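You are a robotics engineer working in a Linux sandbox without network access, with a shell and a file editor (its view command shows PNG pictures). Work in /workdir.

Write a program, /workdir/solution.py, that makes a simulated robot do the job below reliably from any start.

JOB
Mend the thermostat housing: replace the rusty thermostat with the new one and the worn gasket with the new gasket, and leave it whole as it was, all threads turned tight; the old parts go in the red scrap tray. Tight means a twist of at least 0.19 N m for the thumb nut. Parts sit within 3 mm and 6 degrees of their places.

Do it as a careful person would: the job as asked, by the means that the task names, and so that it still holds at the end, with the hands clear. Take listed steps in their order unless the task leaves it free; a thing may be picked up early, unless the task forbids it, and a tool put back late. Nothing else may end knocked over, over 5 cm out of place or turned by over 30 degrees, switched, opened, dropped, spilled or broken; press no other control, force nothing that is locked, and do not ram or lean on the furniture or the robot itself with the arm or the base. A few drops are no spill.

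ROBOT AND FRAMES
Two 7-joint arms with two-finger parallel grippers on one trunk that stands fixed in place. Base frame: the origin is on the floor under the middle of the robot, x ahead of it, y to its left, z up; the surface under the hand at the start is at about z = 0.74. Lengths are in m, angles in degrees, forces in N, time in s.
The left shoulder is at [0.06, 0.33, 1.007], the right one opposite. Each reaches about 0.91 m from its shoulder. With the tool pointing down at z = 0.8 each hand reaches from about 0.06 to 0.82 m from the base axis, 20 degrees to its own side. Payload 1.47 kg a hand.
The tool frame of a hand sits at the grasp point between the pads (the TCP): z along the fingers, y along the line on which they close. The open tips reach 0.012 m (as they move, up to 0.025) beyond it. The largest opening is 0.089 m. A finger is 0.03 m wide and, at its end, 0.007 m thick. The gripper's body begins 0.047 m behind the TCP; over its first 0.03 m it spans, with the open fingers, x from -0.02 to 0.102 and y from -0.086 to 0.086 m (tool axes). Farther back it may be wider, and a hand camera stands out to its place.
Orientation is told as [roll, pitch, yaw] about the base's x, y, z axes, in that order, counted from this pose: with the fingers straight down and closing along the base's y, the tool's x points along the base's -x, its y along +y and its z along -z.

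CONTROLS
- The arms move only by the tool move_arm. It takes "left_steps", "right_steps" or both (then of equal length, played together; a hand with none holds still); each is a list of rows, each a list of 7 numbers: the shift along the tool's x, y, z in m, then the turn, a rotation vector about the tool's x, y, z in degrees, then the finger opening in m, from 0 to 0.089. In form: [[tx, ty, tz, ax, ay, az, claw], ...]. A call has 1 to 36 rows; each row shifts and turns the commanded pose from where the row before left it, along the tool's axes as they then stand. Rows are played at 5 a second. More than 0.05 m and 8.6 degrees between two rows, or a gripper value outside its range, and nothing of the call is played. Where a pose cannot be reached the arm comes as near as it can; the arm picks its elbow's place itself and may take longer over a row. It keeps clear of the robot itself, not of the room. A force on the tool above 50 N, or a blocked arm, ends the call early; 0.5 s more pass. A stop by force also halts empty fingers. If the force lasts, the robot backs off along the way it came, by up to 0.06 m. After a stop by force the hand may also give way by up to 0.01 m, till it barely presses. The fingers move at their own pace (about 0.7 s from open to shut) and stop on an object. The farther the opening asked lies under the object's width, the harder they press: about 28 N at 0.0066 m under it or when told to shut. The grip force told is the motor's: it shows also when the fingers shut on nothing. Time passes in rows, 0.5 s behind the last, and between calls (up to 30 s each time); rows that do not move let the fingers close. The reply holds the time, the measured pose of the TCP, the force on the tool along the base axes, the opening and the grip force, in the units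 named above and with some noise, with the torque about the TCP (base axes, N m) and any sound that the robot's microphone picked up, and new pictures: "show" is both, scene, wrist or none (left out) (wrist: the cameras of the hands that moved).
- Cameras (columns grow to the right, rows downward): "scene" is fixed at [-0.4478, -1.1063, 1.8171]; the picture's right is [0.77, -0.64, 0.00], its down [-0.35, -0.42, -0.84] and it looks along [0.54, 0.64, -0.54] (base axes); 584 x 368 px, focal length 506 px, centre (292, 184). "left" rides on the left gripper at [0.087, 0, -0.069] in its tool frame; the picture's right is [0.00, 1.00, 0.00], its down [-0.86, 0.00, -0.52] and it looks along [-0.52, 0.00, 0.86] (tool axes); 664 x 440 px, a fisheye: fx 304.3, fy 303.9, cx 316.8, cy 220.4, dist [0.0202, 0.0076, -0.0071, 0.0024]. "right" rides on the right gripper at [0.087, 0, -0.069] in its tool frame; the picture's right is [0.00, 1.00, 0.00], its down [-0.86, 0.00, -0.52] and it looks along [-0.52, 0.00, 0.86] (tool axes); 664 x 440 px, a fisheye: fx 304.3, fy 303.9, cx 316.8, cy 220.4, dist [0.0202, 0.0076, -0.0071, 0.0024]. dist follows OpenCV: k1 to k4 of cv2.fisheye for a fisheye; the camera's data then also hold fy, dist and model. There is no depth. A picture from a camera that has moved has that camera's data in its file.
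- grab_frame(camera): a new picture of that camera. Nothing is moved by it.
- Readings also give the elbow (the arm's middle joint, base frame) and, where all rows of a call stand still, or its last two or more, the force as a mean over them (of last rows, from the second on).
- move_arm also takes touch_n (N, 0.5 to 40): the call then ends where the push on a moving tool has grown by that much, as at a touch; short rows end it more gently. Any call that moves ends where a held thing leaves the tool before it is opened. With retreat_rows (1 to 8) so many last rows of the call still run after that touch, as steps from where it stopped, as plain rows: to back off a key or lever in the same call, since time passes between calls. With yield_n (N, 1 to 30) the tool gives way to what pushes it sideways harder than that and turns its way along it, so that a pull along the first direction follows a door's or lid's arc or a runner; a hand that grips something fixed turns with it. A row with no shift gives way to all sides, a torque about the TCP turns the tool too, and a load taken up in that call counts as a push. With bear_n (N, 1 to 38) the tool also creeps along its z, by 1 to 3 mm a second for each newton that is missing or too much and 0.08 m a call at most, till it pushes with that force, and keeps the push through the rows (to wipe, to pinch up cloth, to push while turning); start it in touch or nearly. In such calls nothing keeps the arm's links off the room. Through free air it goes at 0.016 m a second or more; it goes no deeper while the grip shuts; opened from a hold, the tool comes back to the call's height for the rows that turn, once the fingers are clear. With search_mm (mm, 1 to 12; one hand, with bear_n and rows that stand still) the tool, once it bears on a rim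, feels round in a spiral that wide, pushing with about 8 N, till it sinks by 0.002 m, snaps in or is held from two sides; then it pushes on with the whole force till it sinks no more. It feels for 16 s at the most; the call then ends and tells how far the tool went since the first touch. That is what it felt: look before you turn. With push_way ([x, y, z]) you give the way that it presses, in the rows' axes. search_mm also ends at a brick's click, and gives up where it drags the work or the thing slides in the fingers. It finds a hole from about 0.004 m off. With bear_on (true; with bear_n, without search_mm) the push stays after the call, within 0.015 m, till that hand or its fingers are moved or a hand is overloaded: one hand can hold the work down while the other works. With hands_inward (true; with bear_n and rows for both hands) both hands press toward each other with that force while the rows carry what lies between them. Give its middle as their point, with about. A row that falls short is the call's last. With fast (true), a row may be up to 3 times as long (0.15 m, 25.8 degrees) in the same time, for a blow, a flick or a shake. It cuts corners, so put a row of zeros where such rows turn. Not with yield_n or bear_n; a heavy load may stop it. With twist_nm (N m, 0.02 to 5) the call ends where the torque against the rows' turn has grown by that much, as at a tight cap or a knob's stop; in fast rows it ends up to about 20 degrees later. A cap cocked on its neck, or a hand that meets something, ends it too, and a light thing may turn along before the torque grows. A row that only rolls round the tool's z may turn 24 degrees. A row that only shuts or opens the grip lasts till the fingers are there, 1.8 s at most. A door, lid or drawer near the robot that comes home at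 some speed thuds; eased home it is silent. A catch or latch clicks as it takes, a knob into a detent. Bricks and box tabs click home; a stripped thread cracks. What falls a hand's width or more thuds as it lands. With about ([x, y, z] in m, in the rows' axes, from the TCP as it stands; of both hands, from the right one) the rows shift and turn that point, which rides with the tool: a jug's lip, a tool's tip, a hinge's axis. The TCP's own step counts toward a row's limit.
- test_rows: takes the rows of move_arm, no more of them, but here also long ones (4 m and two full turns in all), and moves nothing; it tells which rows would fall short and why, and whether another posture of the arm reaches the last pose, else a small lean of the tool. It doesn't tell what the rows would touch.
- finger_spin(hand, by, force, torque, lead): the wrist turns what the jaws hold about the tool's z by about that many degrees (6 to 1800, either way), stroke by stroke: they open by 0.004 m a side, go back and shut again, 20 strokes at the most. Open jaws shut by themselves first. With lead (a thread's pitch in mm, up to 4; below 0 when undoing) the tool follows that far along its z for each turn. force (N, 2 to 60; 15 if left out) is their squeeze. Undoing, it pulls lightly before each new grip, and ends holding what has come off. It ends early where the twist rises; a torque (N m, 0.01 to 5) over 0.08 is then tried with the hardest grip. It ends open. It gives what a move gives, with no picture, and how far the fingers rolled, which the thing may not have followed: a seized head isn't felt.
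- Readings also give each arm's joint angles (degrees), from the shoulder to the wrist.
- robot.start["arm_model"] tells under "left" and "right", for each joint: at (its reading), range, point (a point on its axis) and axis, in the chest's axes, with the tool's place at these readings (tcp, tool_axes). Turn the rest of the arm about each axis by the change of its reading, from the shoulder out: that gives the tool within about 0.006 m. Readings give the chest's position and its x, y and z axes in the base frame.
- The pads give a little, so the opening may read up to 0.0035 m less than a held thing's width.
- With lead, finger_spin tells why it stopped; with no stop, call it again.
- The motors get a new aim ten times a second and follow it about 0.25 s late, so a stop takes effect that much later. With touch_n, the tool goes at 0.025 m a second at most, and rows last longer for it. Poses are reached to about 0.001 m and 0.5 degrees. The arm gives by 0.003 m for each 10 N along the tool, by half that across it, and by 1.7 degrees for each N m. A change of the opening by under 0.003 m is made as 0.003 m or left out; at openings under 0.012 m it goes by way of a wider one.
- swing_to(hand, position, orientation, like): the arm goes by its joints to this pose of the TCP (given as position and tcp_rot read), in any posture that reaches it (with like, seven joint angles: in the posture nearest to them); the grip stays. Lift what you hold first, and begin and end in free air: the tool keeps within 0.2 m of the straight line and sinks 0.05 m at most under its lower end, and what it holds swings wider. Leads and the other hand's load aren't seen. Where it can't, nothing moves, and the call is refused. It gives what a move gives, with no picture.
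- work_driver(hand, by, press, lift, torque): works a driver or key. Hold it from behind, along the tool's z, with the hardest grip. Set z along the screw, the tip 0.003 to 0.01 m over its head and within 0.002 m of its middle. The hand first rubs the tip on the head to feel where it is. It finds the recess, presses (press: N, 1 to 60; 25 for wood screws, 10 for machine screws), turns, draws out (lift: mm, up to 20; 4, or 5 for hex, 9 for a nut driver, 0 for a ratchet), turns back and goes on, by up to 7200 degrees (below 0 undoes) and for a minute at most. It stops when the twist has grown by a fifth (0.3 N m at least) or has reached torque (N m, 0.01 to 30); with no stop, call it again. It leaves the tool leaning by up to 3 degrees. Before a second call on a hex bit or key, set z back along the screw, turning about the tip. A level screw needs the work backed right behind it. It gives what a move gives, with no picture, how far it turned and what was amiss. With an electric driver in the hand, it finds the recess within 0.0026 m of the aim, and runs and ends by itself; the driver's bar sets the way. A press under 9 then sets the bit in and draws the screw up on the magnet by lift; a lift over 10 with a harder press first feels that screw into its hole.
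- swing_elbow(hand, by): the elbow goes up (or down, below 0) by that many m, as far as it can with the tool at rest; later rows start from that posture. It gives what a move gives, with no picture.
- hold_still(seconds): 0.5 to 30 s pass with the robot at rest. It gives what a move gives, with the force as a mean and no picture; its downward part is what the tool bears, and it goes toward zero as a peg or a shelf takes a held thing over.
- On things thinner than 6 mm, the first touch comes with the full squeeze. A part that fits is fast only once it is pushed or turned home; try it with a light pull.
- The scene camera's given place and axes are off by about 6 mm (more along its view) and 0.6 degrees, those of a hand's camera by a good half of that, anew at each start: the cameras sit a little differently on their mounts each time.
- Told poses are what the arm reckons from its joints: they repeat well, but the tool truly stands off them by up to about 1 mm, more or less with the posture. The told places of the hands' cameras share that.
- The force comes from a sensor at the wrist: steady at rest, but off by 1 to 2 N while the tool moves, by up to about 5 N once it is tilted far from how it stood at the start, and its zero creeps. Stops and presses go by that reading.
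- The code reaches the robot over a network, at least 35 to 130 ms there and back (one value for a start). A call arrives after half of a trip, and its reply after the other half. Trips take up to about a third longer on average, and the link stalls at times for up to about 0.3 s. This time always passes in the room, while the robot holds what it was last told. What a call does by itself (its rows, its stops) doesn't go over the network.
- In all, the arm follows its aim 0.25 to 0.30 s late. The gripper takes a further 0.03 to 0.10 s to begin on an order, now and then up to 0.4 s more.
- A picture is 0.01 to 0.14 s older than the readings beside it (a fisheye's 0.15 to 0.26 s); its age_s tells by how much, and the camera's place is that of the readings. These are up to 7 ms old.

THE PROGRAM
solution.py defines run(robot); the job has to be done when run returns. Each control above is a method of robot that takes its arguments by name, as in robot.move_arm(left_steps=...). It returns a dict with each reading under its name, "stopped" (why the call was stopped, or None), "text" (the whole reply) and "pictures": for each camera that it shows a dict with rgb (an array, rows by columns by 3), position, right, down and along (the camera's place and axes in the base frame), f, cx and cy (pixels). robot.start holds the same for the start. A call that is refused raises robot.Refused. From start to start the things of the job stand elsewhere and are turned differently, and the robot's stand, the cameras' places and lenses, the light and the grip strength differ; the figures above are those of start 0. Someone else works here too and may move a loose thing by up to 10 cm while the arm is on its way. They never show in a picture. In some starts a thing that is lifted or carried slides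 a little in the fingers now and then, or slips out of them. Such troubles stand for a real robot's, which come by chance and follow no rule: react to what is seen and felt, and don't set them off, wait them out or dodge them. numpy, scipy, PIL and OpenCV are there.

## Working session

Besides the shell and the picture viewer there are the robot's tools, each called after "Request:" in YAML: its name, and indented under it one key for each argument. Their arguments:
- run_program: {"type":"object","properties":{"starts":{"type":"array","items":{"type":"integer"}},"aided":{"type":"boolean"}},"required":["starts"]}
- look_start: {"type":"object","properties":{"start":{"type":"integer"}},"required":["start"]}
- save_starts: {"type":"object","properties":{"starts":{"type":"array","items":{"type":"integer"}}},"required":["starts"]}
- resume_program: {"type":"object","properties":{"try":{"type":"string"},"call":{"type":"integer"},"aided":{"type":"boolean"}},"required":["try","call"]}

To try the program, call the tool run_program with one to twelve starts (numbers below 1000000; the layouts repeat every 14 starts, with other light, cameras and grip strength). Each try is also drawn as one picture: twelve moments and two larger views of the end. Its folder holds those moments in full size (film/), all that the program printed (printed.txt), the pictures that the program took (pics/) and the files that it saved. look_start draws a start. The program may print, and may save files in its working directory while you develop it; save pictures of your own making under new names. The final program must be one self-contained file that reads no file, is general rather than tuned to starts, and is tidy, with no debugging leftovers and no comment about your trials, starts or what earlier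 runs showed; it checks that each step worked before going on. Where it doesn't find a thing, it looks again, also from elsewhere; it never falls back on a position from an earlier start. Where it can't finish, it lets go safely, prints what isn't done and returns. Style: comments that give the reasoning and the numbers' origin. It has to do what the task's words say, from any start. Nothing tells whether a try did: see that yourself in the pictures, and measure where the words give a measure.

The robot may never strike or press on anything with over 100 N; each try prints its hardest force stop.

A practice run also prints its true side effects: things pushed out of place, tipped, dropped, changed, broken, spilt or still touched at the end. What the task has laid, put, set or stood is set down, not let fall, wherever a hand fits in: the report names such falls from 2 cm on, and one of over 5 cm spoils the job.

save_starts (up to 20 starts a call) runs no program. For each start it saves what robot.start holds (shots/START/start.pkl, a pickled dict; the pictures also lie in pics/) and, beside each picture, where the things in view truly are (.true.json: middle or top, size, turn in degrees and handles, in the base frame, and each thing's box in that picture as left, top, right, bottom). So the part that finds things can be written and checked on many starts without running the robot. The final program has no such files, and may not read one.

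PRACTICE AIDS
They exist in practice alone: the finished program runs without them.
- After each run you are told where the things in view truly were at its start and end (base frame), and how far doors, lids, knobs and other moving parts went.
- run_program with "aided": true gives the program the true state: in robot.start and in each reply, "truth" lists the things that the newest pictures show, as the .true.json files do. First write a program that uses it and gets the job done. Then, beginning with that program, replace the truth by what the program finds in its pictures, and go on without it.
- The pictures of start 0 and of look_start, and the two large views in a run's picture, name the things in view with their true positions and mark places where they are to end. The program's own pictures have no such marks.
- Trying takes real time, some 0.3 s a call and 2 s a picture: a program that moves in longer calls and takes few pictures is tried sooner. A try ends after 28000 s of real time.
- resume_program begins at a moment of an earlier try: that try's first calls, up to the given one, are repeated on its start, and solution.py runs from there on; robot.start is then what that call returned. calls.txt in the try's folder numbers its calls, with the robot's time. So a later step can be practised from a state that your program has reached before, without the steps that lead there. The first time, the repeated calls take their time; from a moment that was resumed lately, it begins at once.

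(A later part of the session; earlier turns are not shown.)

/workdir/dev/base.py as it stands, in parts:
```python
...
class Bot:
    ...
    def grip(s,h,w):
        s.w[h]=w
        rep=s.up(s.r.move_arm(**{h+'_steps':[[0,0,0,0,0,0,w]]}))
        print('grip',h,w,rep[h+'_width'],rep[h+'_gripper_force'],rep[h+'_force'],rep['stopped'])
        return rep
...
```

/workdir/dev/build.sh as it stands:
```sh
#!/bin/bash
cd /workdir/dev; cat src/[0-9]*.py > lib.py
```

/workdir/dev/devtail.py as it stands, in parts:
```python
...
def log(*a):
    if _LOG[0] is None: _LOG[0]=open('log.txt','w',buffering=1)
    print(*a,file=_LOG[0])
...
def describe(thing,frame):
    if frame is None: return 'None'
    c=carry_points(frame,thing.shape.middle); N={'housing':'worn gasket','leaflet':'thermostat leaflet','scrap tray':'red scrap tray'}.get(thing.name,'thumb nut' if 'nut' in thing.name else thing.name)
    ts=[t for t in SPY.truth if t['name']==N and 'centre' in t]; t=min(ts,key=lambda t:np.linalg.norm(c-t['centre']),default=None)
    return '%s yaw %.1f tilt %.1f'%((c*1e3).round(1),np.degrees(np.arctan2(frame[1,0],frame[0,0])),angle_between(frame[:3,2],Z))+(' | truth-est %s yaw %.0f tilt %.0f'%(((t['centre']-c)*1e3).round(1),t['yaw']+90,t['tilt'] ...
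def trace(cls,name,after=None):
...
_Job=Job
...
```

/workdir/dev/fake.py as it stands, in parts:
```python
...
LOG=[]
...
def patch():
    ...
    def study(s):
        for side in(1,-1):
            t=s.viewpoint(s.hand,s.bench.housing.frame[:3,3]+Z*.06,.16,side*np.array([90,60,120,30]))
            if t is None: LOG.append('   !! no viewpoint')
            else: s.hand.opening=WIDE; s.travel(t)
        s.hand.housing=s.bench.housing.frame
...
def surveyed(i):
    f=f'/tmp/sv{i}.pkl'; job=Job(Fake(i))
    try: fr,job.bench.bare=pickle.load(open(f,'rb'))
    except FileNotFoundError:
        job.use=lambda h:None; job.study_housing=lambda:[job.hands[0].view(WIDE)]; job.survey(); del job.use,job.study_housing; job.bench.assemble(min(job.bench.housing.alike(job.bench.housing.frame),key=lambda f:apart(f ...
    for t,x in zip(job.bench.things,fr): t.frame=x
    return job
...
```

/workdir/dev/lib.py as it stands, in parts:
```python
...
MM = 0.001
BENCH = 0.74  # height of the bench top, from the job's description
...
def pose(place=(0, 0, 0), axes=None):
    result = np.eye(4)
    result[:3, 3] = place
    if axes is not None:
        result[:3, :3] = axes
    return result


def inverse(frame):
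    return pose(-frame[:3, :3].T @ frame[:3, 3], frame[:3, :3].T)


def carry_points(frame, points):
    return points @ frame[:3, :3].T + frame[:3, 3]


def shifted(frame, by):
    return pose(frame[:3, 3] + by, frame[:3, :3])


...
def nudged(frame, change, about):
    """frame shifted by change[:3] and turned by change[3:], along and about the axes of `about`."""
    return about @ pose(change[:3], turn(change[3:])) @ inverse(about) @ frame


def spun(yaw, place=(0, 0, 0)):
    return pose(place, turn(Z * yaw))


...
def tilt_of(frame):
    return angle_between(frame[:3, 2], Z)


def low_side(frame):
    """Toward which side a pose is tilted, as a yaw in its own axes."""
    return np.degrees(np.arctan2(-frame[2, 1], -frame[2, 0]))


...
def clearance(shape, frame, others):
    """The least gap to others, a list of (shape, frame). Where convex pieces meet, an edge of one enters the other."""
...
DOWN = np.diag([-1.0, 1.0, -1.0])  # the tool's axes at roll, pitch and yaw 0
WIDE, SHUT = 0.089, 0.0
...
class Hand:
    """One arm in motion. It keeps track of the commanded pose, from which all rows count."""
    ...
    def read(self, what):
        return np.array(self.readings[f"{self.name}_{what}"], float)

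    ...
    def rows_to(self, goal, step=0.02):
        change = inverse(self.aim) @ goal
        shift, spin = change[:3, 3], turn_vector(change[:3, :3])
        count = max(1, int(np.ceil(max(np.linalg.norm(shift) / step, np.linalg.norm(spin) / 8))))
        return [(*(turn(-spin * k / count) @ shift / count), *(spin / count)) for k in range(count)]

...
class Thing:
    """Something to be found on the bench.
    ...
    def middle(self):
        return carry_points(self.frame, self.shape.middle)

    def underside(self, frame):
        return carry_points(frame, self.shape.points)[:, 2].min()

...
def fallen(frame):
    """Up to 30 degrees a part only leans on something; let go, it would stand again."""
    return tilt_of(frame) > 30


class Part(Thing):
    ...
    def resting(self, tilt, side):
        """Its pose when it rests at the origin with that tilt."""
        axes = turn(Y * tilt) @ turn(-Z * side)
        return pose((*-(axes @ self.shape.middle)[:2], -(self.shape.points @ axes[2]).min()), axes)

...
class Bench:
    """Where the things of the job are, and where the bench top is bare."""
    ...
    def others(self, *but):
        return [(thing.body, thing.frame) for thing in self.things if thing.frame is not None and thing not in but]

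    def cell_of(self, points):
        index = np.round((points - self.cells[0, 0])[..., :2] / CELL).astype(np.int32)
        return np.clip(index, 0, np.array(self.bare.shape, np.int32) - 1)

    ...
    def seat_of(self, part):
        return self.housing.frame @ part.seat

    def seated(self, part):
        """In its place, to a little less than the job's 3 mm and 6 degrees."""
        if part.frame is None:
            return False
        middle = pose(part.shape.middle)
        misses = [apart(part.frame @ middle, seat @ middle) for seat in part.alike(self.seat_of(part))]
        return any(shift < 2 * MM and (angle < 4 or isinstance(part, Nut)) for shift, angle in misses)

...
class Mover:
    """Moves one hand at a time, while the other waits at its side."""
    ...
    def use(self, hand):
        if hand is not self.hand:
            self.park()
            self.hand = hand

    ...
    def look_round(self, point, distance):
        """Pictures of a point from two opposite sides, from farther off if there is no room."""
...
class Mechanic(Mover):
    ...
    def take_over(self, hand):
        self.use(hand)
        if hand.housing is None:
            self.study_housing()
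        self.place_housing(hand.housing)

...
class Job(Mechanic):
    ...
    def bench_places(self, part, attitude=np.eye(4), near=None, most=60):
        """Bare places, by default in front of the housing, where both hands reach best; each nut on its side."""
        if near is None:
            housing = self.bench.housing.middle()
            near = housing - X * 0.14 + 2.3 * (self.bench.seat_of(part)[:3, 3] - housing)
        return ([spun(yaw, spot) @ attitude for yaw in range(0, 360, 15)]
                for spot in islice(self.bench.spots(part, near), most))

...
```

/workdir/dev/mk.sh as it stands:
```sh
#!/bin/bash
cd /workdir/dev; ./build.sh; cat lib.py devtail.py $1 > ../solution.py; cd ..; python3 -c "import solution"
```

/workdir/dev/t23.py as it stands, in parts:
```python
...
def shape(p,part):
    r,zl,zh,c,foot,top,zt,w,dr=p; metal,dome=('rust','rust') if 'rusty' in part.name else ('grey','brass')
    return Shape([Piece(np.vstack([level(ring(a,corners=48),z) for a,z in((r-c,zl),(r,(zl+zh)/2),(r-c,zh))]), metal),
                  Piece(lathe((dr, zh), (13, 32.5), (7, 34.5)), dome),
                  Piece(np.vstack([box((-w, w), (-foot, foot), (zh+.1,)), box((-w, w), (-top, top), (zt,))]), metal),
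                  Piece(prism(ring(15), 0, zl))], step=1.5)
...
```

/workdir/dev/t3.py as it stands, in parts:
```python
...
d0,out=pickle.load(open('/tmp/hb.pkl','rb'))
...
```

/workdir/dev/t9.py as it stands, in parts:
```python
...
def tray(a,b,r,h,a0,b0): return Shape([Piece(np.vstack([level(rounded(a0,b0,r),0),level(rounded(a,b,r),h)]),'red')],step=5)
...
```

```bash
cd /workdir/dev; cat > mc.py <<'E'
"""mc.py seed n : offline recovery trials with fallen or moved parts"""
from fake import *
import io,contextlib
seed,n=int(sys.argv[1]),int(sys.argv[2]); only=sys.argv[3:] 
for i in range(14): surveyed(i)
patch()
def lose(t): t.true=t.frame; t.frame,t.last=None,t.frame[:3,3]
Thing.lose=lose
def find(s,t):
    f=t.true
    if isinstance(t,Part) and fallen(f):
        tilt,side=min(t.lying,key=lambda w:abs(w[0]-tilt_of(f))+abs((w[1]-low_side(f)+180)%360-180)*(t.facets==180)*.2)
        if t.facets==1: side=low_side(f)
        up=f[:3,2]; r=t.resting(tilt,side); yaw=np.degrees(np.arctan2(up[1],up[0])) if tilt<179 else rng.uniform(0,360)
        f=spun(yaw,(*carry_points(f,t.shape.middle)[:2],BENCH))@r
    t.frame=f
    s.use(min(s.hands,key=lambda h:np.linalg.norm(f[:3,3]-h.arm.shoulder)-0.1*(h is s.hand)))
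    if not s.look_round(t.middle(),0.1): LOG.append('!! no view')
Mechanic.find=find
Mover.look=lambda s:1
def track(b,t,view,spread=None,about=None):
    if about is not None: t.frame=nudged(t.frame,rng.normal(size=6)*spread*0.7,about)
    elif isinstance(t,Part) and not b.seated(t): t.frame=nudged(t.frame,rng.normal(size=6)*np.array([.001,.001,0,0,0,1.5]),pose(t.middle()))
    return True
Bench.track=track
op=Mechanic.pick
def pick(s,part,way):
    LOG.append(' pick %s %s from %s tilt %.0f to %s tilt %.0f'%(part.name,way.hand.name,way.source[:3,3].round(3),tilt_of(way.source),way.goal[:3,3].round(3),tilt_of(way.goal))); return op(s,part,way)
Mechanic.pick=pick
Mechanic.study_housing=lambda s:setattr(s.hand,'housing',s.bench.housing.frame)
for k in ([int(x) for x in only] or range(seed,seed+n)):
    rng=np.random.default_rng(k); i=int(rng.integers(14)); job=surveyed(i); b=job.bench; LOG.clear(); t0=time.time()
    job.hand=job.hands[1]; job.take_over(job.hands[0])
    steps=job.steps()[1:11]; j=int(rng.integers(10)); part=steps[j][1].args[0]
    # the state before that step, without moving
    home=part.middle()
    for w,a in steps[:j]:
        p=a.args[0]
        if 'take' in w: p.frame=next(iter(job.bench_places(p)))[0]
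        elif 'scrap' in w: p.frame=b.tray.frame@spun(0,np.array([28 if 'gasket' in w else -70,0,4])*MM)
        else: p.frame=b.seat_of(p)
    a=part.middle(); c={'take':next(iter(job.bench_places(part)))[0][:3,3],'scra':b.tray.middle(),'fit ':b.housing.middle()}[steps[j][0][:4]]
    for _ in range(200):
        at=a+(c-a)*rng.uniform()*(rng.uniform()<.6)+rng.normal(size=3)*0.05; at[2]=BENCH
        fell=rng.uniform()<(0.15 if isinstance(part,Gasket) else 0.75)
        f=spun(rng.uniform(0,360),at)@(part.resting(*part.lying[rng.integers(len(part.lying))]) if fell else np.eye(4))
        if b.tray.frame is not None and np.all(np.abs(carry_points(inverse(b.tray.frame),at)[:2])<(.11,.075)): f=shifted(f,Z*.004)
        if clearance(part.shape,f,b.others(part))>0 and at[0]>b.housing.middle()[0]-0.28: break
    else: continue
    b.bare[tuple(b.cell_of(carry_points(part.frame,part.shape.wire)).T)]=1
    part.frame=f; part.lose(); out=io.StringIO()
    try:
        with contextlib.redirect_stdout(out): steps[j][1]()
        r='ok'
    except Exception as e: r='FAIL '+(repr(e) if isinstance(e,Trouble) else traceback.format_exc())
    H=b.housing.middle()
    print(k,'L%d'%i,steps[j][0],'at',at[:2].round(2),'rel',(at-H)[:2].round(2),'gap %.0f'%(1e3*clearance(part.shape,f,b.others(part))),'tilt %.0f'%tilt_of(f),r,'picks',sum('pick' in l for l in LOG),'mishaps',out.getvalue().count('\n'),set(l.split(': ')[1] for l in out.getvalue().splitlines()) or '','%.0fs'%(time.time()-t0),[l for l in LOG if '!!' in l][:1] or '',flush=True)
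    if only: print('\n'.join(LOG))
E
rm -rf /tmp/mc; mkdir /tmp/mc; cp lib.py dv.py fake.py mc.py /tmp/mc; cd /tmp/mc; export OMP_NUM_THREADS=1 OPENBLAS_NUM_THREADS=1; timeout 100 python3 mc.py 0 12
```

```text
0 L11 fit the new gasket at [ 0.57 -0.31] rel [-0.02 -0.33] gap 30 tilt 0 ok picks 1 mishaps 0  0s 
1 L6 fit the new thermostat at [0.53 0.07] rel [-0.11 -0.1 ] gap 14 tilt 0 ok picks 1 mishaps 0  0s 
2 L11 take off the water outlet at [0.44 0.  ] rel [-0.15 -0.02] gap 11 tilt 87 ok picks 1 mishaps 0  1s 
3 L11 take off the left thumb nut at [0.62 0.17] rel [0.03 0.15] gap 30 tilt 180 ok picks 2 mishaps 0  7s 
4 L10 fit the right thumb nut at [ 0.59 -0.09] rel [-0.1  -0.21] gap 30 tilt 0 ok picks 1 mishaps 0  1s 
5 L9 fit the left thumb nut at [0.39 0.04] rel [-0.21  0.07] gap 30 tilt 0 ok picks 1 mishaps 0  1s 
6 L6 fit the new thermostat at [0.52 0.15] rel [-0.12 -0.03] gap 2 tilt 129 FAIL Trouble('the new thermostat is out of reach') picks 0 mishaps 0  1s 
```

```bash
cd /tmp/mc; export OMP_NUM_THREADS=1 OPENBLAS_NUM_THREADS=1; (nohup python3 mc.py 8 300 > mc1.txt 2>&1 &); timeout 400 python3 mc.py 0 0 7 2>&1 | tail -30
```

```text
(no output)
```

Request:
run_program:
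  starts: [222,223,224,225,226,227,228,229,230,231,232,234]
  aided: true

```text
start 222: the program ran to its end; ended at 876 s after 422 calls; force stops 0; side effects: none; picture: runs/026_start222/film.png
truly, at the start (base frame, m): new thermostat middle [0.449, 0.012, 0.763], turned -144.0 degrees; new gasket middle [0.802, -0.242, 0.757], turned 39.0 degrees; water outlet middle [0.7, 0.17, 0.855], turned -90.0 degrees; thumb nut middle [0.695, 0.224, 0.834], turned -90.0 degrees; thumb nut middle [0.695, 0.116, 0.834], turned -90.0 degrees; worn gasket middle [0.695, 0.17, 0.81], turned -90.0 degrees; red scrap tray top [0.643, 0.434, 0.744], turned -104.0 degrees; belt pulley middle [0.567, -0.23, 0.749], turned -92.0 degrees
truly, at the end (base frame, m): new gasket middle [0.696, 0.17, 0.81], turned 90.0 degrees; water outlet middle [0.699, 0.17, 0.855], turned -90.0 degrees; thumb nut middle [0.695, 0.224, 0.834], turned -67.0 degrees; thumb nut middle [0.695, 0.116, 0.834], turned 39.0 degrees; worn gasket middle [0.643, 0.405, 0.75], turned -104.0 degrees
new gasket: it has been moved; trying again
The housing is mended.

start 223: the program ran to its end; ended at 772 s after 403 calls; force stops 0; side effects: none; picture: runs/026_start223/film.png
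truly, at the start (base frame, m): new thermostat middle [0.501, -0.192, 0.763], turned -157.0 degrees; new gasket middle [0.612, -0.436, 0.758], turned 137.0 degrees; water outlet middle [0.65, -0.03, 0.855], turned -90.0 degrees; thumb nut middle [0.645, 0.024, 0.834], turned -90.0 degrees; thumb nut middle [0.645, -0.084, 0.834], turned -90.0 degrees; worn gasket middle [0.645, -0.03, 0.81], turned -90.0 degrees; red scrap tray top [0.575, 0.235, 0.744], turned -75.0 degrees; belt pulley middle [0.517, -0.43, 0.749], turned -92.0 degrees; drilled block middle [0.625, -0.24, 0.756], turned -90.0 degrees; red scrap tray middle [0.575, 0.235, 0.752], turned -75.0 degrees
truly, at the end (base frame, m): new thermostat middle [0.646, -0.03, 0.798], turned -90.0 degrees; new gasket middle [0.645, -0.029, 0.81], turned 90.0 degrees; water outlet middle [0.65, -0.03, 0.855], turned -90.0 degrees; thumb nut middle [0.645, 0.024, 0.834], turned 17.0 degrees; thumb nut middle [0.645, -0.084, 0.834], turned 90.0 degrees; rusty thermostat middle [0.587, 0.31, 0.767], turned -45.0 degrees; worn gasket middle [0.584, 0.208, 0.75], turned -75.0 degrees; belt pulley middle [0.517, -0.43, 0.749], turned -92.0 degrees
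The housing is mended.

start 224: the program ran to its end; ended at 848 s after 417 calls; force stops 0; side effects: none; picture: runs/026_start224/film.png
truly, at the start (base frame, m): new thermostat middle [0.439, -0.057, 0.763], turned 178.0 degrees; new gasket middle [0.487, -0.345, 0.746], turned -150.0 degrees; water outlet middle [0.65, 0.12, 0.855], turned -90.0 degrees; thumb nut middle [0.645, 0.174, 0.834], turned -90.0 degrees; thumb nut middle [0.645, 0.066, 0.834], turned -90.0 degrees; worn gasket middle [0.645, 0.12, 0.81], turned -90.0 degrees; red scrap tray top [0.567, 0.419, 0.744], turned -60.0 degrees
truly, at the end (base frame, m): new gasket middle [0.645, 0.12, 0.81], turned 90.0 degrees; water outlet middle [0.65, 0.121, 0.855], turned -90.0 degrees; thumb nut middle [0.645, 0.174, 0.834], turned -79.0 degrees; thumb nut middle [0.645, 0.066, 0.834], turned 27.0 degrees; rusty thermostat middle [0.533, 0.48, 0.767], turned -60.0 degrees; worn gasket middle [0.582, 0.394, 0.75], turned -60.0 degrees; red scrap tray top [0.567, 0.419, 0.744], turned -60.0 degrees; belt pulley middle [0.393, -0.318, 0.749], turned -71.0 degrees; red scrap tray middle [0.567, 0.419, 0.752], turned -60.0 degrees; ribbed board middle [0.499, -0.25, 0.748], turned -69.0 degrees
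worn gasket: it slipped out of the fingers; trying again
The housing is mended.

start 225: the program ran to its end; ended at 835 s after 413 calls; force stops 0; side effects: none; picture: runs/026_start225/film.png
truly, at the start (base frame, m): new thermostat middle [0.668, -0.269, 0.763], turned -130.0 degrees; new gasket middle [0.605, -0.451, 0.758], turned 163.0 degrees; water outlet middle [0.6, -0.03, 0.855], turned -90.0 degrees; thumb nut middle [0.595, 0.024, 0.834], turned -90.0 degrees; thumb nut middle [0.595, -0.084, 0.834], turned -90.0 degrees; worn gasket middle [0.595, -0.03, 0.81], turned -90.0 degrees; red scrap tray top [0.586, 0.217, 0.744], turned -69.0 degrees; drilled block middle [0.575, -0.24, 0.756], turned -90.0 degrees; belt pulley middle [0.467, -0.43, 0.749], turned -92.0 degrees; ribbed board middle [0.597, -0.393, 0.748], turned -92.0 degrees
truly, at the end (base frame, m): new thermostat middle [0.595, -0.029, 0.798], turned -90.0 degrees; new gasket middle [0.595, -0.03, 0.81], turned 90.0 degrees; water outlet middle [0.6, -0.03, 0.855], turned -90.0 degrees; thumb nut middle [0.595, 0.024, 0.834], turned 81.0 degrees; thumb nut middle [0.595, -0.084, 0.834], turned 152.0 degrees; rusty thermostat middle [0.639, 0.162, 0.767], turned -69.0 degrees; worn gasket middle [0.578, 0.242, 0.75], turned -70.0 degrees; red scrap tray top [0.586, 0.217, 0.744], turned -69.0 degrees; belt pulley middle [0.467, -0.43, 0.749], turned -92.0 degrees
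right thumb nut: it slipped out of the fingers; trying again
The housing is mended.

start 226: the program ran to its end; ended at 805 s after 418 calls; force stops 0; side effects: none; picture: runs/026_start226/film.png
truly, at the start (base frame, m): new thermostat middle [0.466, -0.073, 0.763], turned -80.0 degrees; new gasket middle [0.661, -0.432, 0.756], turned -80.0 degrees; water outlet middle [0.65, 0.02, 0.855], turned -90.0 degrees; thumb nut middle [0.645, 0.074, 0.834], turned -90.0 degrees; thumb nut middle [0.645, -0.034, 0.834], turned -90.0 degrees; worn gasket middle [0.645, 0.02, 0.81], turned -90.0 degrees; red scrap tray top [0.778, 0.227, 0.744], turned -84.0 degrees
truly, at the end (base frame, m): new gasket middle [0.645, 0.02, 0.81], turned -90.0 degrees; water outlet middle [0.65, 0.019, 0.855], turned -90.0 degrees; thumb nut middle [0.645, 0.074, 0.834], turned 1.0 degrees; thumb nut middle [0.645, -0.034, 0.834], turned 54.0 degrees; rusty thermostat middle [0.754, 0.155, 0.767], turned -54.0 degrees; worn gasket middle [0.776, 0.255, 0.75], turned -85.0 degrees; red scrap tray top [0.778, 0.227, 0.744], turned -84.0 degrees; belt pulley middle [0.517, -0.38, 0.749], turned -92.0 degrees
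new thermostat: it slipped out of the fingers; trying again
The housing is mended.

start 227: the program ran to its end; ended at 729 s after 392 calls; force stops 0; side effects: none; picture: runs/026_start227/film.png
truly, at the start (base frame, m): new thermostat middle [0.647, -0.119, 0.763], turned -93.0 degrees; new gasket middle [0.344, -0.305, 0.756], turned 22.0 degrees; water outlet middle [0.55, -0.03, 0.855], turned -90.0 degrees; thumb nut middle [0.545, 0.024, 0.834], turned -90.0 degrees; thumb nut middle [0.545, -0.084, 0.834], turned -90.0 degrees; worn gasket middle [0.545, -0.03, 0.81], turned -90.0 degrees; red scrap tray top [0.575, 0.211, 0.744], turned -126.0 degrees; drilled block middle [0.525, -0.24, 0.756], turned -90.0 degrees; belt pulley middle [0.302, -0.341, 0.749], turned -93.0 degrees; ribbed board middle [0.54, -0.405, 0.748], turned -90.0 degrees
truly, at the end (base frame, m): new gasket middle [0.545, -0.03, 0.81], turned 90.0 degrees; water outlet middle [0.55, -0.03, 0.855], turned -90.0 degrees; thumb nut middle [0.545, 0.024, 0.834], turned 29.0 degrees; thumb nut middle [0.545, -0.084, 0.834], turned 127.0 degrees; rusty thermostat middle [0.642, 0.25, 0.767], turned -66.0 degrees; worn gasket middle [0.56, 0.189, 0.75], turned 54.0 degrees; red scrap tray top [0.575, 0.211, 0.744], turned -126.0 degrees; belt pulley middle [0.302, -0.341, 0.749], turned -93.0 degrees; ribbed board middle [0.54, -0.405, 0.748], turned -90.0 degrees
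The housing is mended.

start 228: the program ran to its end; ended at 762 s after 406 calls; force stops 0; side effects: none; picture: runs/026_start228/film.png
truly, at the start (base frame, m): new thermostat middle [0.485, 0.088, 0.763], turned -166.0 degrees; new gasket middle [0.628, -0.265, 0.757], turned -63.0 degrees; water outlet middle [0.6, 0.17, 0.855], turned -90.0 degrees; thumb nut middle [0.595, 0.224, 0.834], turned -90.0 degrees; thumb nut middle [0.595, 0.116, 0.834], turned -90.0 degrees; worn gasket middle [0.595, 0.17, 0.81], turned -90.0 degrees; red scrap tray top [0.562, 0.42, 0.744], turned -50.0 degrees; drilled block middle [0.575, -0.04, 0.756], turned -90.0 degrees; belt pulley middle [0.467, -0.23, 0.749], turned -92.0 degrees; red scrap tray middle [0.562, 0.42, 0.752], turned -50.0 degrees
truly, at the end (base frame, m): new gasket middle [0.596, 0.171, 0.81], turned 90.0 degrees; water outlet middle [0.599, 0.171, 0.855], turned -90.0 degrees; thumb nut middle [0.595, 0.224, 0.834], turned -31.0 degrees; thumb nut middle [0.595, 0.116, 0.834], turned 36.0 degrees; rusty thermostat middle [0.494, 0.456, 0.767], turned -51.0 degrees; worn gasket middle [0.58, 0.398, 0.75], turned -49.0 degrees; red scrap tray top [0.562, 0.42, 0.744], turned -50.0 degrees; red scrap tray middle [0.562, 0.42, 0.752], turned -50.0 degrees; belt pulley middle [0.467, -0.23, 0.749], turned -92.0 degrees
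The housing is mended.

start 229: the program ran to its end; ended at 784 s after 415 calls; force stops 0; side effects: none; picture: runs/026_start229/film.png
truly, at the start (base frame, m): new thermostat middle [0.611, -0.225, 0.763], turned -79.0 degrees; new gasket middle [0.596, -0.473, 0.757], turned 90.0 degrees; water outlet middle [0.55, -0.03, 0.855], turned -90.0 degrees; thumb nut middle [0.545, 0.024, 0.834], turned -90.0 degrees; thumb nut middle [0.545, -0.084, 0.834], turned -90.0 degrees; worn gasket middle [0.545, -0.03, 0.81], turned -90.0 degrees; red scrap tray top [0.61, 0.244, 0.744], turned -72.0 degrees; drilled block middle [0.525, -0.24, 0.756], turned -90.0 degrees; belt pulley middle [0.417, -0.43, 0.749], turned -92.0 degrees; ribbed board middle [0.555, -0.416, 0.748], turned -60.0 degrees
truly, at the end (base frame, m): new gasket middle [0.544, -0.03, 0.81], turned 90.0 degrees; water outlet middle [0.55, -0.03, 0.855], turned -90.0 degrees; thumb nut middle [0.545, 0.024, 0.834], turned 87.0 degrees; thumb nut middle [0.545, -0.084, 0.834], turned 37.0 degrees; rusty thermostat middle [0.603, 0.167, 0.767], turned -71.0 degrees; worn gasket middle [0.601, 0.27, 0.75], turned 108.0 degrees; red scrap tray top [0.61, 0.244, 0.744], turned -72.0 degrees; belt pulley middle [0.417, -0.43, 0.749], turned -92.0 degrees; ribbed board middle [0.555, -0.416, 0.748], turned -60.0 degrees
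new thermostat: the fingers missed it; trying again
The housing is mended.

start 230: the program ran to its end; ended at 807 s after 408 calls; force stops 0; side effects: none; picture: runs/026_start230/film.png
truly, at the start (base frame, m): new thermostat middle [0.466, 0.053, 0.763], turned 147.0 degrees; new gasket middle [0.678, -0.242, 0.757], turned 103.0 degrees; water outlet middle [0.65, 0.17, 0.855], turned -90.0 degrees; thumb nut middle [0.645, 0.224, 0.834], turned -90.0 degrees; thumb nut middle [0.645, 0.116, 0.834], turned -90.0 degrees; worn gasket middle [0.645, 0.17, 0.81], turned -90.0 degrees; red scrap tray top [0.751, 0.452, 0.744], turned -121.0 degrees; belt pulley middle [0.517, -0.23, 0.749], turned -92.0 degrees; drilled block middle [0.625, -0.04, 0.756], turned -90.0 degrees; ribbed board middle [0.639, -0.175, 0.748], turned -77.0 degrees
truly, at the end (base frame, m): new gasket middle [0.646, 0.169, 0.81], turned -90.0 degrees; water outlet middle [0.649, 0.17, 0.855], turned -90.0 degrees; thumb nut middle [0.645, 0.224, 0.834], turned -53.0 degrees; thumb nut middle [0.645, 0.116, 0.834], turned 3.0 degrees; rusty thermostat middle [0.761, 0.527, 0.767], turned -2.0 degrees; worn gasket middle [0.744, 0.424, 0.75], turned -121.0 degrees; red scrap tray top [0.751, 0.452, 0.744], turned -121.0 degrees
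The housing is mended.

start 231: the program ran to its end; ended at 908 s after 465 calls; force stops 0; side effects: none; picture: runs/026_start231/film.png
truly, at the start (base frame, m): new thermostat middle [0.501, 0.038, 0.763], turned 118.0 degrees; new gasket middle [0.761, -0.246, 0.757], turned 158.0 degrees; water outlet middle [0.65, 0.17, 0.855], turned -90.0 degrees; thumb nut middle [0.645, 0.224, 0.834], turned -90.0 degrees; thumb nut middle [0.645, 0.116, 0.834], turned -90.0 degrees; worn gasket middle [0.645, 0.17, 0.81], turned -90.0 degrees; red scrap tray top [0.76, 0.404, 0.744], turned -112.0 degrees
truly, at the end (base frame, m): new gasket middle [0.646, 0.17, 0.81], turned -90.0 degrees; water outlet middle [0.65, 0.17, 0.855], turned -90.0 degrees; thumb nut middle [0.645, 0.224, 0.834], turned -57.0 degrees; thumb nut middle [0.645, 0.116, 0.834], turned 41.0 degrees; rusty thermostat middle [0.757, 0.48, 0.767], turned -22.0 degrees; worn gasket middle [0.757, 0.374, 0.75], turned -112.0 degrees; red scrap tray top [0.76, 0.404, 0.744], turned -112.0 degrees
left thumb nut: the fingers missed it; trying again
The housing is mended.

start 232: the program ran to its end; ended at 773 s after 408 calls; force stops 0; side effects: none; picture: runs/026_start232/film.png
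truly, at the start (base frame, m): new thermostat middle [0.41, -0.083, 0.763], turned -2.0 degrees; new gasket middle [0.734, -0.363, 0.755], turned -59.0 degrees; water outlet middle [0.6, 0.07, 0.855], turned -90.0 degrees; thumb nut middle [0.595, 0.124, 0.834], turned -90.0 degrees; thumb nut middle [0.595, 0.016, 0.834], turned -90.0 degrees; worn gasket middle [0.595, 0.07, 0.81], turned -90.0 degrees; red scrap tray top [0.602, 0.318, 0.744], turned -77.0 degrees; drilled block middle [0.575, -0.14, 0.756], turned -90.0 degrees; belt pulley middle [0.467, -0.33, 0.749], turned -92.0 degrees
truly, at the end (base frame, m): new gasket middle [0.595, 0.069, 0.81], turned -90.0 degrees; water outlet middle [0.6, 0.07, 0.855], turned -90.0 degrees; thumb nut middle [0.595, 0.124, 0.834], turned -19.0 degrees; thumb nut middle [0.595, 0.016, 0.834], turned 89.0 degrees; rusty thermostat middle [0.589, 0.243, 0.767], turned -77.0 degrees; worn gasket middle [0.597, 0.347, 0.75], turned -77.0 degrees; red scrap tray top [0.602, 0.318, 0.744], turned -77.0 degrees; belt pulley middle [0.467, -0.33, 0.749], turned -92.0 degrees
The housing is mended.

start 234: the program ran to its end; ended at 1105 s after 532 calls; force stops 0; side effects: none; picture: runs/026_start234/film.png
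truly, at the start (base frame, m): new thermostat middle [0.799, 0.015, 0.763], turned 5.0 degrees; new gasket middle [0.737, -0.276, 0.762], turned -70.0 degrees; water outlet middle [0.7, 0.12, 0.855], turned -90.0 degrees; thumb nut middle [0.695, 0.174, 0.834], turned -90.0 degrees; thumb nut middle [0.695, 0.066, 0.834], turned -90.0 degrees; worn gasket middle [0.695, 0.12, 0.81], turned -90.0 degrees; red scrap tray top [0.637, 0.387, 0.744], turned -100.0 degrees
truly, at the end (base frame, m): new gasket middle [0.695, 0.119, 0.81], turned 90.0 degrees; water outlet middle [0.699, 0.12, 0.855], turned -90.0 degrees; thumb nut middle [0.695, 0.174, 0.834], turned -115.0 degrees; thumb nut middle [0.695, 0.066, 0.834], turned 46.0 degrees; rusty thermostat middle [0.679, 0.45, 0.767], turned -69.0 degrees; worn gasket middle [0.64, 0.358, 0.75], turned -100.0 degrees; red scrap tray top [0.637, 0.387, 0.744], turned -100.0 degrees
right thumb nut: it slipped out of the fingers; trying again
new thermostat: it slipped out of the fingers; trying again
new thermostat: it slipped out of the fingers; trying again
The housing is mended.
```

```bash
cd /tmp/mc; wc -l mc1.txt; grep -vE " ok picks [123] mishaps 0  [0-9]s" mc1.txt | cut -c1-220
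```

```text
102 mc1.txt
18 L12 scrap the worn gasket at [0.64 0.39] rel [-0.05  0.22] gap 1 tilt 0 ok picks 0 mishaps 0  0s 
19 L8 scrap the rusty thermostat at [0.62 0.26] rel [0.02 0.18] gap 9 tilt 129 ok picks 0 mishaps 0  0s 
21 L4 fit the water outlet at [0.5  0.19] rel [-0.09  0.02] gap 1 tilt 117 FAIL Trouble('the water outlet is out of reach') picks 0 mishaps 0  0s 
22 L10 scrap the worn gasket at [0.63 0.38] rel [-0.06  0.26] gap 3 tilt 180 ok picks 0 mishaps 0  0s 
25 L7 take off the right thumb nut at [0.53 0.12] rel [-0.11 -0.05] gap 30 tilt 0 ok picks 0 mishaps 0  0s 
27 L0 fit the new gasket at [ 0.48 -0.15] rel [-0.16 -0.27] gap 30 tilt 180 FAIL Trouble('the new gasket is out of reach') picks 0 mishaps 0  247s 
30 L1 take off the water outlet at [ 0.5  -0.01] rel [-0.09  0.03] gap 2 tilt 117 FAIL Trouble('the water outlet is out of reach') picks 0 mishaps 0  1s 
32 L12 take off the right thumb nut at [0.64 0.05] rel [-0.05 -0.12] gap 10 tilt 0 ok picks 0 mishaps 0  0s 
33 L12 scrap the rusty thermostat at [0.62 0.39] rel [-0.07  0.22] gap 6 tilt 0 ok picks 0 mishaps 0  0s 
34 L0 take off the left thumb nut at [0.54 0.25] rel [-0.1   0.14] gap 14 tilt 0 ok picks 0 mishaps 0  0s 
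35 L1 scrap the worn gasket at [0.6  0.19] rel [0.01 0.22] gap 9 tilt 0 ok picks 0 mishaps 0  0s 
38 L3 scrap the rusty thermostat at [0.56 0.14] rel [0.02 0.17] gap 11 tilt 59 ok picks 0 mishaps 0  0s 
48 L1 scrap the worn gasket at [0.57 0.22] rel [-0.02  0.25] gap 8 tilt 180 ok picks 0 mishaps 0  0s 
49 L0 scrap the worn gasket at [0.59 0.38] rel [-0.05  0.27] gap 1 tilt 0 ok picks 0 mishaps 0  0s 
52 L13 fit the new gasket at [ 0.6  -0.39] rel [-0.05 -0.36] gap 30 tilt 180 FAIL Trouble('the new gasket is out of reach') picks 0 mishaps 0  546s 
53 L10 take off the left thumb nut at [0.54 0.14] rel [-0.15  0.02] gap 30 tilt 0 ok picks 0 mishaps 0  0s 
54 L4 take off the water outlet at [0.38 0.14] rel [-0.22 -0.03] gap 30 tilt 117 ok picks 2 mishaps 0  13s 
55 L13 fit the left thumb nut at [0.51 0.07] rel [-0.14  0.1 ] gap 30 tilt 180 ok picks 3 mishaps 0  10s 
58 L7 scrap the worn gasket at [0.77 0.41] rel [0.12 0.24] gap 12 tilt 0 ok picks 0 mishaps 0  0s 
60 L2 scrap the worn gasket at [0.78 0.25] rel [0.13 0.23] gap 13 tilt 0 ok picks 0 mishaps 0  0s 
63 L6 fit the new thermostat at [0.47 0.06] rel [-0.17 -0.11] gap 30 tilt 129 ok picks 4 mishaps 0  12s 
65 L2 take off the left thumb nut at [0.55 0.05] rel [-0.1   0.03] gap 21 tilt 0 ok picks 0 mishaps 0  0s 
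67 L10 scrap the rusty thermostat at [0.62 0.32] rel [-0.08  0.2 ] gap 11 tilt 59 ok picks 0 mishaps 0  0s 
72 L13 fit the left thumb nut at [ 0.39 -0.  ] rel [-0.26  0.03] gap 30 tilt 180 ok picks 3 mishaps 0  11s 
73 L11 scrap the rusty thermostat at [0.5 0. ] rel [-0.09 -0.02] gap 2 tilt 129 FAIL Trouble('the rusty thermostat is out of reach') picks 0 mishaps 0  1s 
76 L7 fit the left thumb nut at [0.54 0.34] rel [-0.11  0.17] gap 30 tilt 180 ok picks 3 mishaps 0  10s 
79 L1 fit the right thumb nut at [ 0.42 -0.1 ] rel [-0.17 -0.06] gap 30 tilt 180 ok picks 3 mishaps 0  12s 
85 L9 take off the left thumb nut at [0.48 0.05] rel [-0.11  0.08] gap 30 tilt 180 ok picks 2 mishaps 0  10s 
88 L7 take off the water outlet at [0.56 0.43] rel [-0.09  0.26] gap 30 tilt 0 ok picks 0 mishaps 0  0s 
90 L9 scrap the worn gasket at [0.65 0.19] rel [0.06 0.22] gap 2 tilt 0 ok picks 0 mishaps 0  0s 
92 L6 fit the new gasket at [ 0.61 -0.23] rel [-0.03 -0.41] gap 30 tilt 180 FAIL Trouble('the new gasket is out of reach') picks 0 mishaps 0  530s 
93 L13 fit the right thumb nut at [ 0.51 -0.13] rel [-0.14 -0.1 ] gap 30 tilt 180 ok picks 3 mishaps 0  10s 
97 L1 fit the new gasket at [ 0.55 -0.33] rel [-0.04 -0.3 ] gap 30 tilt 180 FAIL Trouble('the new gasket is out of reach') picks 0 mishaps 0  543s 
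98 L4 fit the right thumb nut at [0.5  0.15] rel [-0.09 -0.02] gap 11 tilt 180 ok picks 3 mishaps 0  11s 
103 L7 scrap the worn gasket at [0.74 0.36] rel [0.1  0.19] gap 3 tilt 0 ok picks 0 mishaps 0  0s 
108 L0 fit the left thumb nut at [0.53 0.19] rel [-0.11  0.08] gap 30 tilt 80 ok picks 3 mishaps 0  30s 
```

```bash
cd /workdir/runs; pkill -f mc.py; for f in 021_*/log.txt 024_*/log.txt 025_*/log.txt 026_*/log.txt 017_*/log.txt; do python3 - $f <<'E'
import sys,re
L=open(sys.argv[1]).read().split('\n'); part=None; hist=[]
for i,l in enumerate(L):
    if l.startswith('PICK'): part=l[5:].split(' (')[0]; hist=[]
    m=re.match(r'\s+(\d+) +([\d.]+) [lr] (\S+).*?-> \[\s*([-\d.]+)\s+([-\d.]+)\s+([-\d.]+)\s*\].* w([\d.]+)',l)
    if m: hist.append((float(m[2]),m[3],[float(m[k]) for k in(4,5,6)],float(m[7]),'touch_n=15' in l))
    if 'slipped' in l:
        k=max(j for j in range(len(hist)) if hist[j][4]); a=hist[k-1]; b=hist[-1]
        print(sys.argv[1][:12],part,'t %.1f'%(b[0]-a[0]),'calls',len(hist)-k,'moved',[round(y-x) for x,y in zip(a[2],b[2])],b[1])
        for l2 in L[i:i+40]:
            if l2.startswith('      fit') and 'truth' in l2: last=l2
            if l2.startswith('PICK') or l2.startswith('STAND'): break
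        print('        ',re.sub(' +',' ',last))
E
done
```

```text
021_start109 right thumb nut t 3.6 calls 2 moved [-205, -166, -34] swing_to
          fit right thumb nut q0.67 l0.63 s0.65 [ 385.9 -201.1 755.1] yaw 2.6 tilt 1.9 | truth-est [ 0.1 -0.9 0.9] yaw 146 tilt 0
021_start109 right thumb nut t 3.0 calls 1 moved [0, 0, 50] 14r
          fit right thumb nut q0.81 l0.66 s0.73 [ 351.8 -155.1 756.3] yaw -89.6 tilt 179.2 | truth-est [ 0.2 -0.9 -0.3] yaw 114 tilt 180
021_start112 new thermostat t 1.7 calls 1 moved [0, 0, 26] 14r
          fit new thermostat q0.80 l0.64 s0.71 [440.1 -56.6 762.4] yaw 87.3 tilt 0.6 | truth-est [ 0.9 -0.4 0.6] yaw 267 tilt 0
024_start200 worn gasket t 2.5 calls 1 moved [0, 0, 39] 11r
          fit worn gasket q0.60 l0.46 s0.52 [594.3 168.6 812.1] yaw 0.1 tilt 0.7 | truth-est [-0.3 1.4 -2.1] yaw 0 tilt 0
024_start202 new thermostat t 2.5 calls 1 moved [0, 0, 39] 14r
          fit new thermostat q0.62 l0.68 s0.65 [492.4 78.4 761.3] yaw 74.7 tilt 58.7 | truth-est [ 0.6 -0.4 -0.3] yaw 229 tilt 59
024_start205 water outlet t 2.9 calls 1 moved [0, 0, 46] 14r
          fit water outlet q0.63 l0.79 s0.71 [417.8 -31.2 786.5] yaw 0.6 tilt 0.8 | truth-est [0.2 0.2 0.5] yaw 0 tilt 0
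024_start207 new thermostat t 3.6 calls 1 moved [0, 0, 55] 14r
          fit new thermostat q0.73 l0.66 s0.70 [425.8 -99.7 763.4] yaw 20.2 tilt 0.5 | truth-est [ 0.2 -0.3 -0.4] yaw 18 tilt 0
024_start210 water outlet t 4.6 calls 2 moved [-163, 0, 20] swing_to
          fit water outlet q0.69 l0.75 s0.72 [358.3 58.4 762.1] yaw -125.0 tilt 114.0 | truth-est [ 0.7 -0.4 0.9] yaw 25 tilt 114
024_start211 water outlet t 6.0 calls 3 moved [-185, -1, -13] swing_to
          fit water outlet q0.60 l0.81 s0.70 [385.2 -28.7 787.4] yaw -7.6 tilt 0.6 | truth-est [ 1.8 -0.3 -0.4] yaw -8 tilt 0
026_start224 worn gasket t 1.8 calls 1 moved [0, 0, 25] 11r
          fit worn gasket q0.73 l0.51 s0.61 [643.5 119.6 810. ] yaw 0.5 tilt 0.6 | truth-est [ 0.5 0.4 -0. ] yaw 0 tilt 0
026_start225 right thumb nut t 3.1 calls 1 moved [0, 0, 50] 14r
          fit right thumb nut q0.73 l0.62 s0.67 [ 465.7 -149.7 755. ] yaw 1.0 tilt 0.3 | truth-est [0.3 0.7 1. ] yaw 206 tilt 0
026_start226 new thermostat t 1.9 calls 1 moved [0, 0, 28] 14r
          fit new thermostat q0.74 l0.62 s0.68 [468.7 -69.5 764.2] yaw 6.3 tilt 0.5 | truth-est [ 0.3 0.5 -1.2] yaw 7 tilt 0
026_start234 right thumb nut t 3.9 calls 2 moved [-80, -42, -19] swing_to
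          fit right thumb nut q0.77 l0.79 s0.78 [560.3 41.9 750.7] yaw 23.4 tilt 77.2 | truth-est [-0.3 -0.9 1.3] yaw 5 tilt 79
026_start234 new thermostat t 2.9 calls 1 moved [0, 0, 47] 14r
          fit new thermostat q0.85 l0.75 s0.80 [782. 12.3 762.5] yaw 94.0 tilt 0.4 | truth-est [-1. -0.3 1.5] yaw 93 tilt 0
026_start234 new thermostat t 2.8 calls 1 moved [0, 1, 45] 14r
          fit new thermostat q0.82 l0.69 s0.75 [769.1 8.5 762.5] yaw 92.8 tilt 0.5 | truth-est [-0.1 -0.5 0.5] yaw 92 tilt 0
017_start12/ new thermostat t 2.4 calls 1 moved [0, 0, 37] 14r
          fit new thermostat q0.27 l0.17 s0.21 [507.5 272.3 763.2] yaw 78.7 tilt 0.0 | truth-est [ -35.5 -230.3 -2.2] yaw -65 tilt 59
```

```bash
cd /workdir/dev; cat > e4.py <<'E'

# fault injection for practice: let the held part go at a random moment of the carry
TIMER=[None]; COUNT=[0]; RNG=[None]
_pick=Job.__globals__['_Job'].pick
def pick(s,part,way):
    if RNG[0] is None: RNG[0]=np.random.default_rng(int(abs(s.hands[0].home[0,3])*1e7)+SALT)
    r=RNG[0]; high=part.underside(part.frame)>BENCH+0.02; TIMER[0]=None
    if COUNT[0]<MOST and r.uniform()<(P_HIGH if high else P_LOW): TIMER[0]=r.uniform(1.0,4.0) if high else r.uniform(1.5,5.5)
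    return _pick(s,part,way)
_Job.pick=pick
_call=Hand.call
def call(h,control,**o):
    if h.part and TIMER[0] is not None:
        key=h.name+'_steps'
        if control=='swing_to':
            goal=pose(o['position'],Rotation.from_euler('xyz',o['orientation'],degrees=True).as_matrix()@DOWN)
            rows=[[float(x) for x in (*r,h.opening)] for r in h.rows_to(goal)][:36]
        else: rows=[list(r) for r in o[key]]
        k=int(max(TIMER[0],0)/0.2); TIMER[0]-=0.2*len(rows)+0.3
        if o.get('show'): TIMER[0]=None
        elif k<len(rows):
            TIMER[0]=None; COUNT[0]+=1; rows=rows[:k+2]
            for r in rows[k:]: r[6]=min(h.grip.width+0.008,WIDE)
            log('INJECT',h.part.name); print('(injected)',h.part.name)
            h.robot.move_arm(**{key:rows+[[0,0,0,0,0,0,rows[-1][6]]]*2})
            return _call(h,'move_arm',**{key:[[0,0,0,0,0,0,h.opening]]})
    return _call(h,control,**o)
Hand.call=call
SALT,MOST,P_HIGH,P_LOW=1,5,0.45,0.25
E
./mk.sh e4.py
```

```text
(no output)
```

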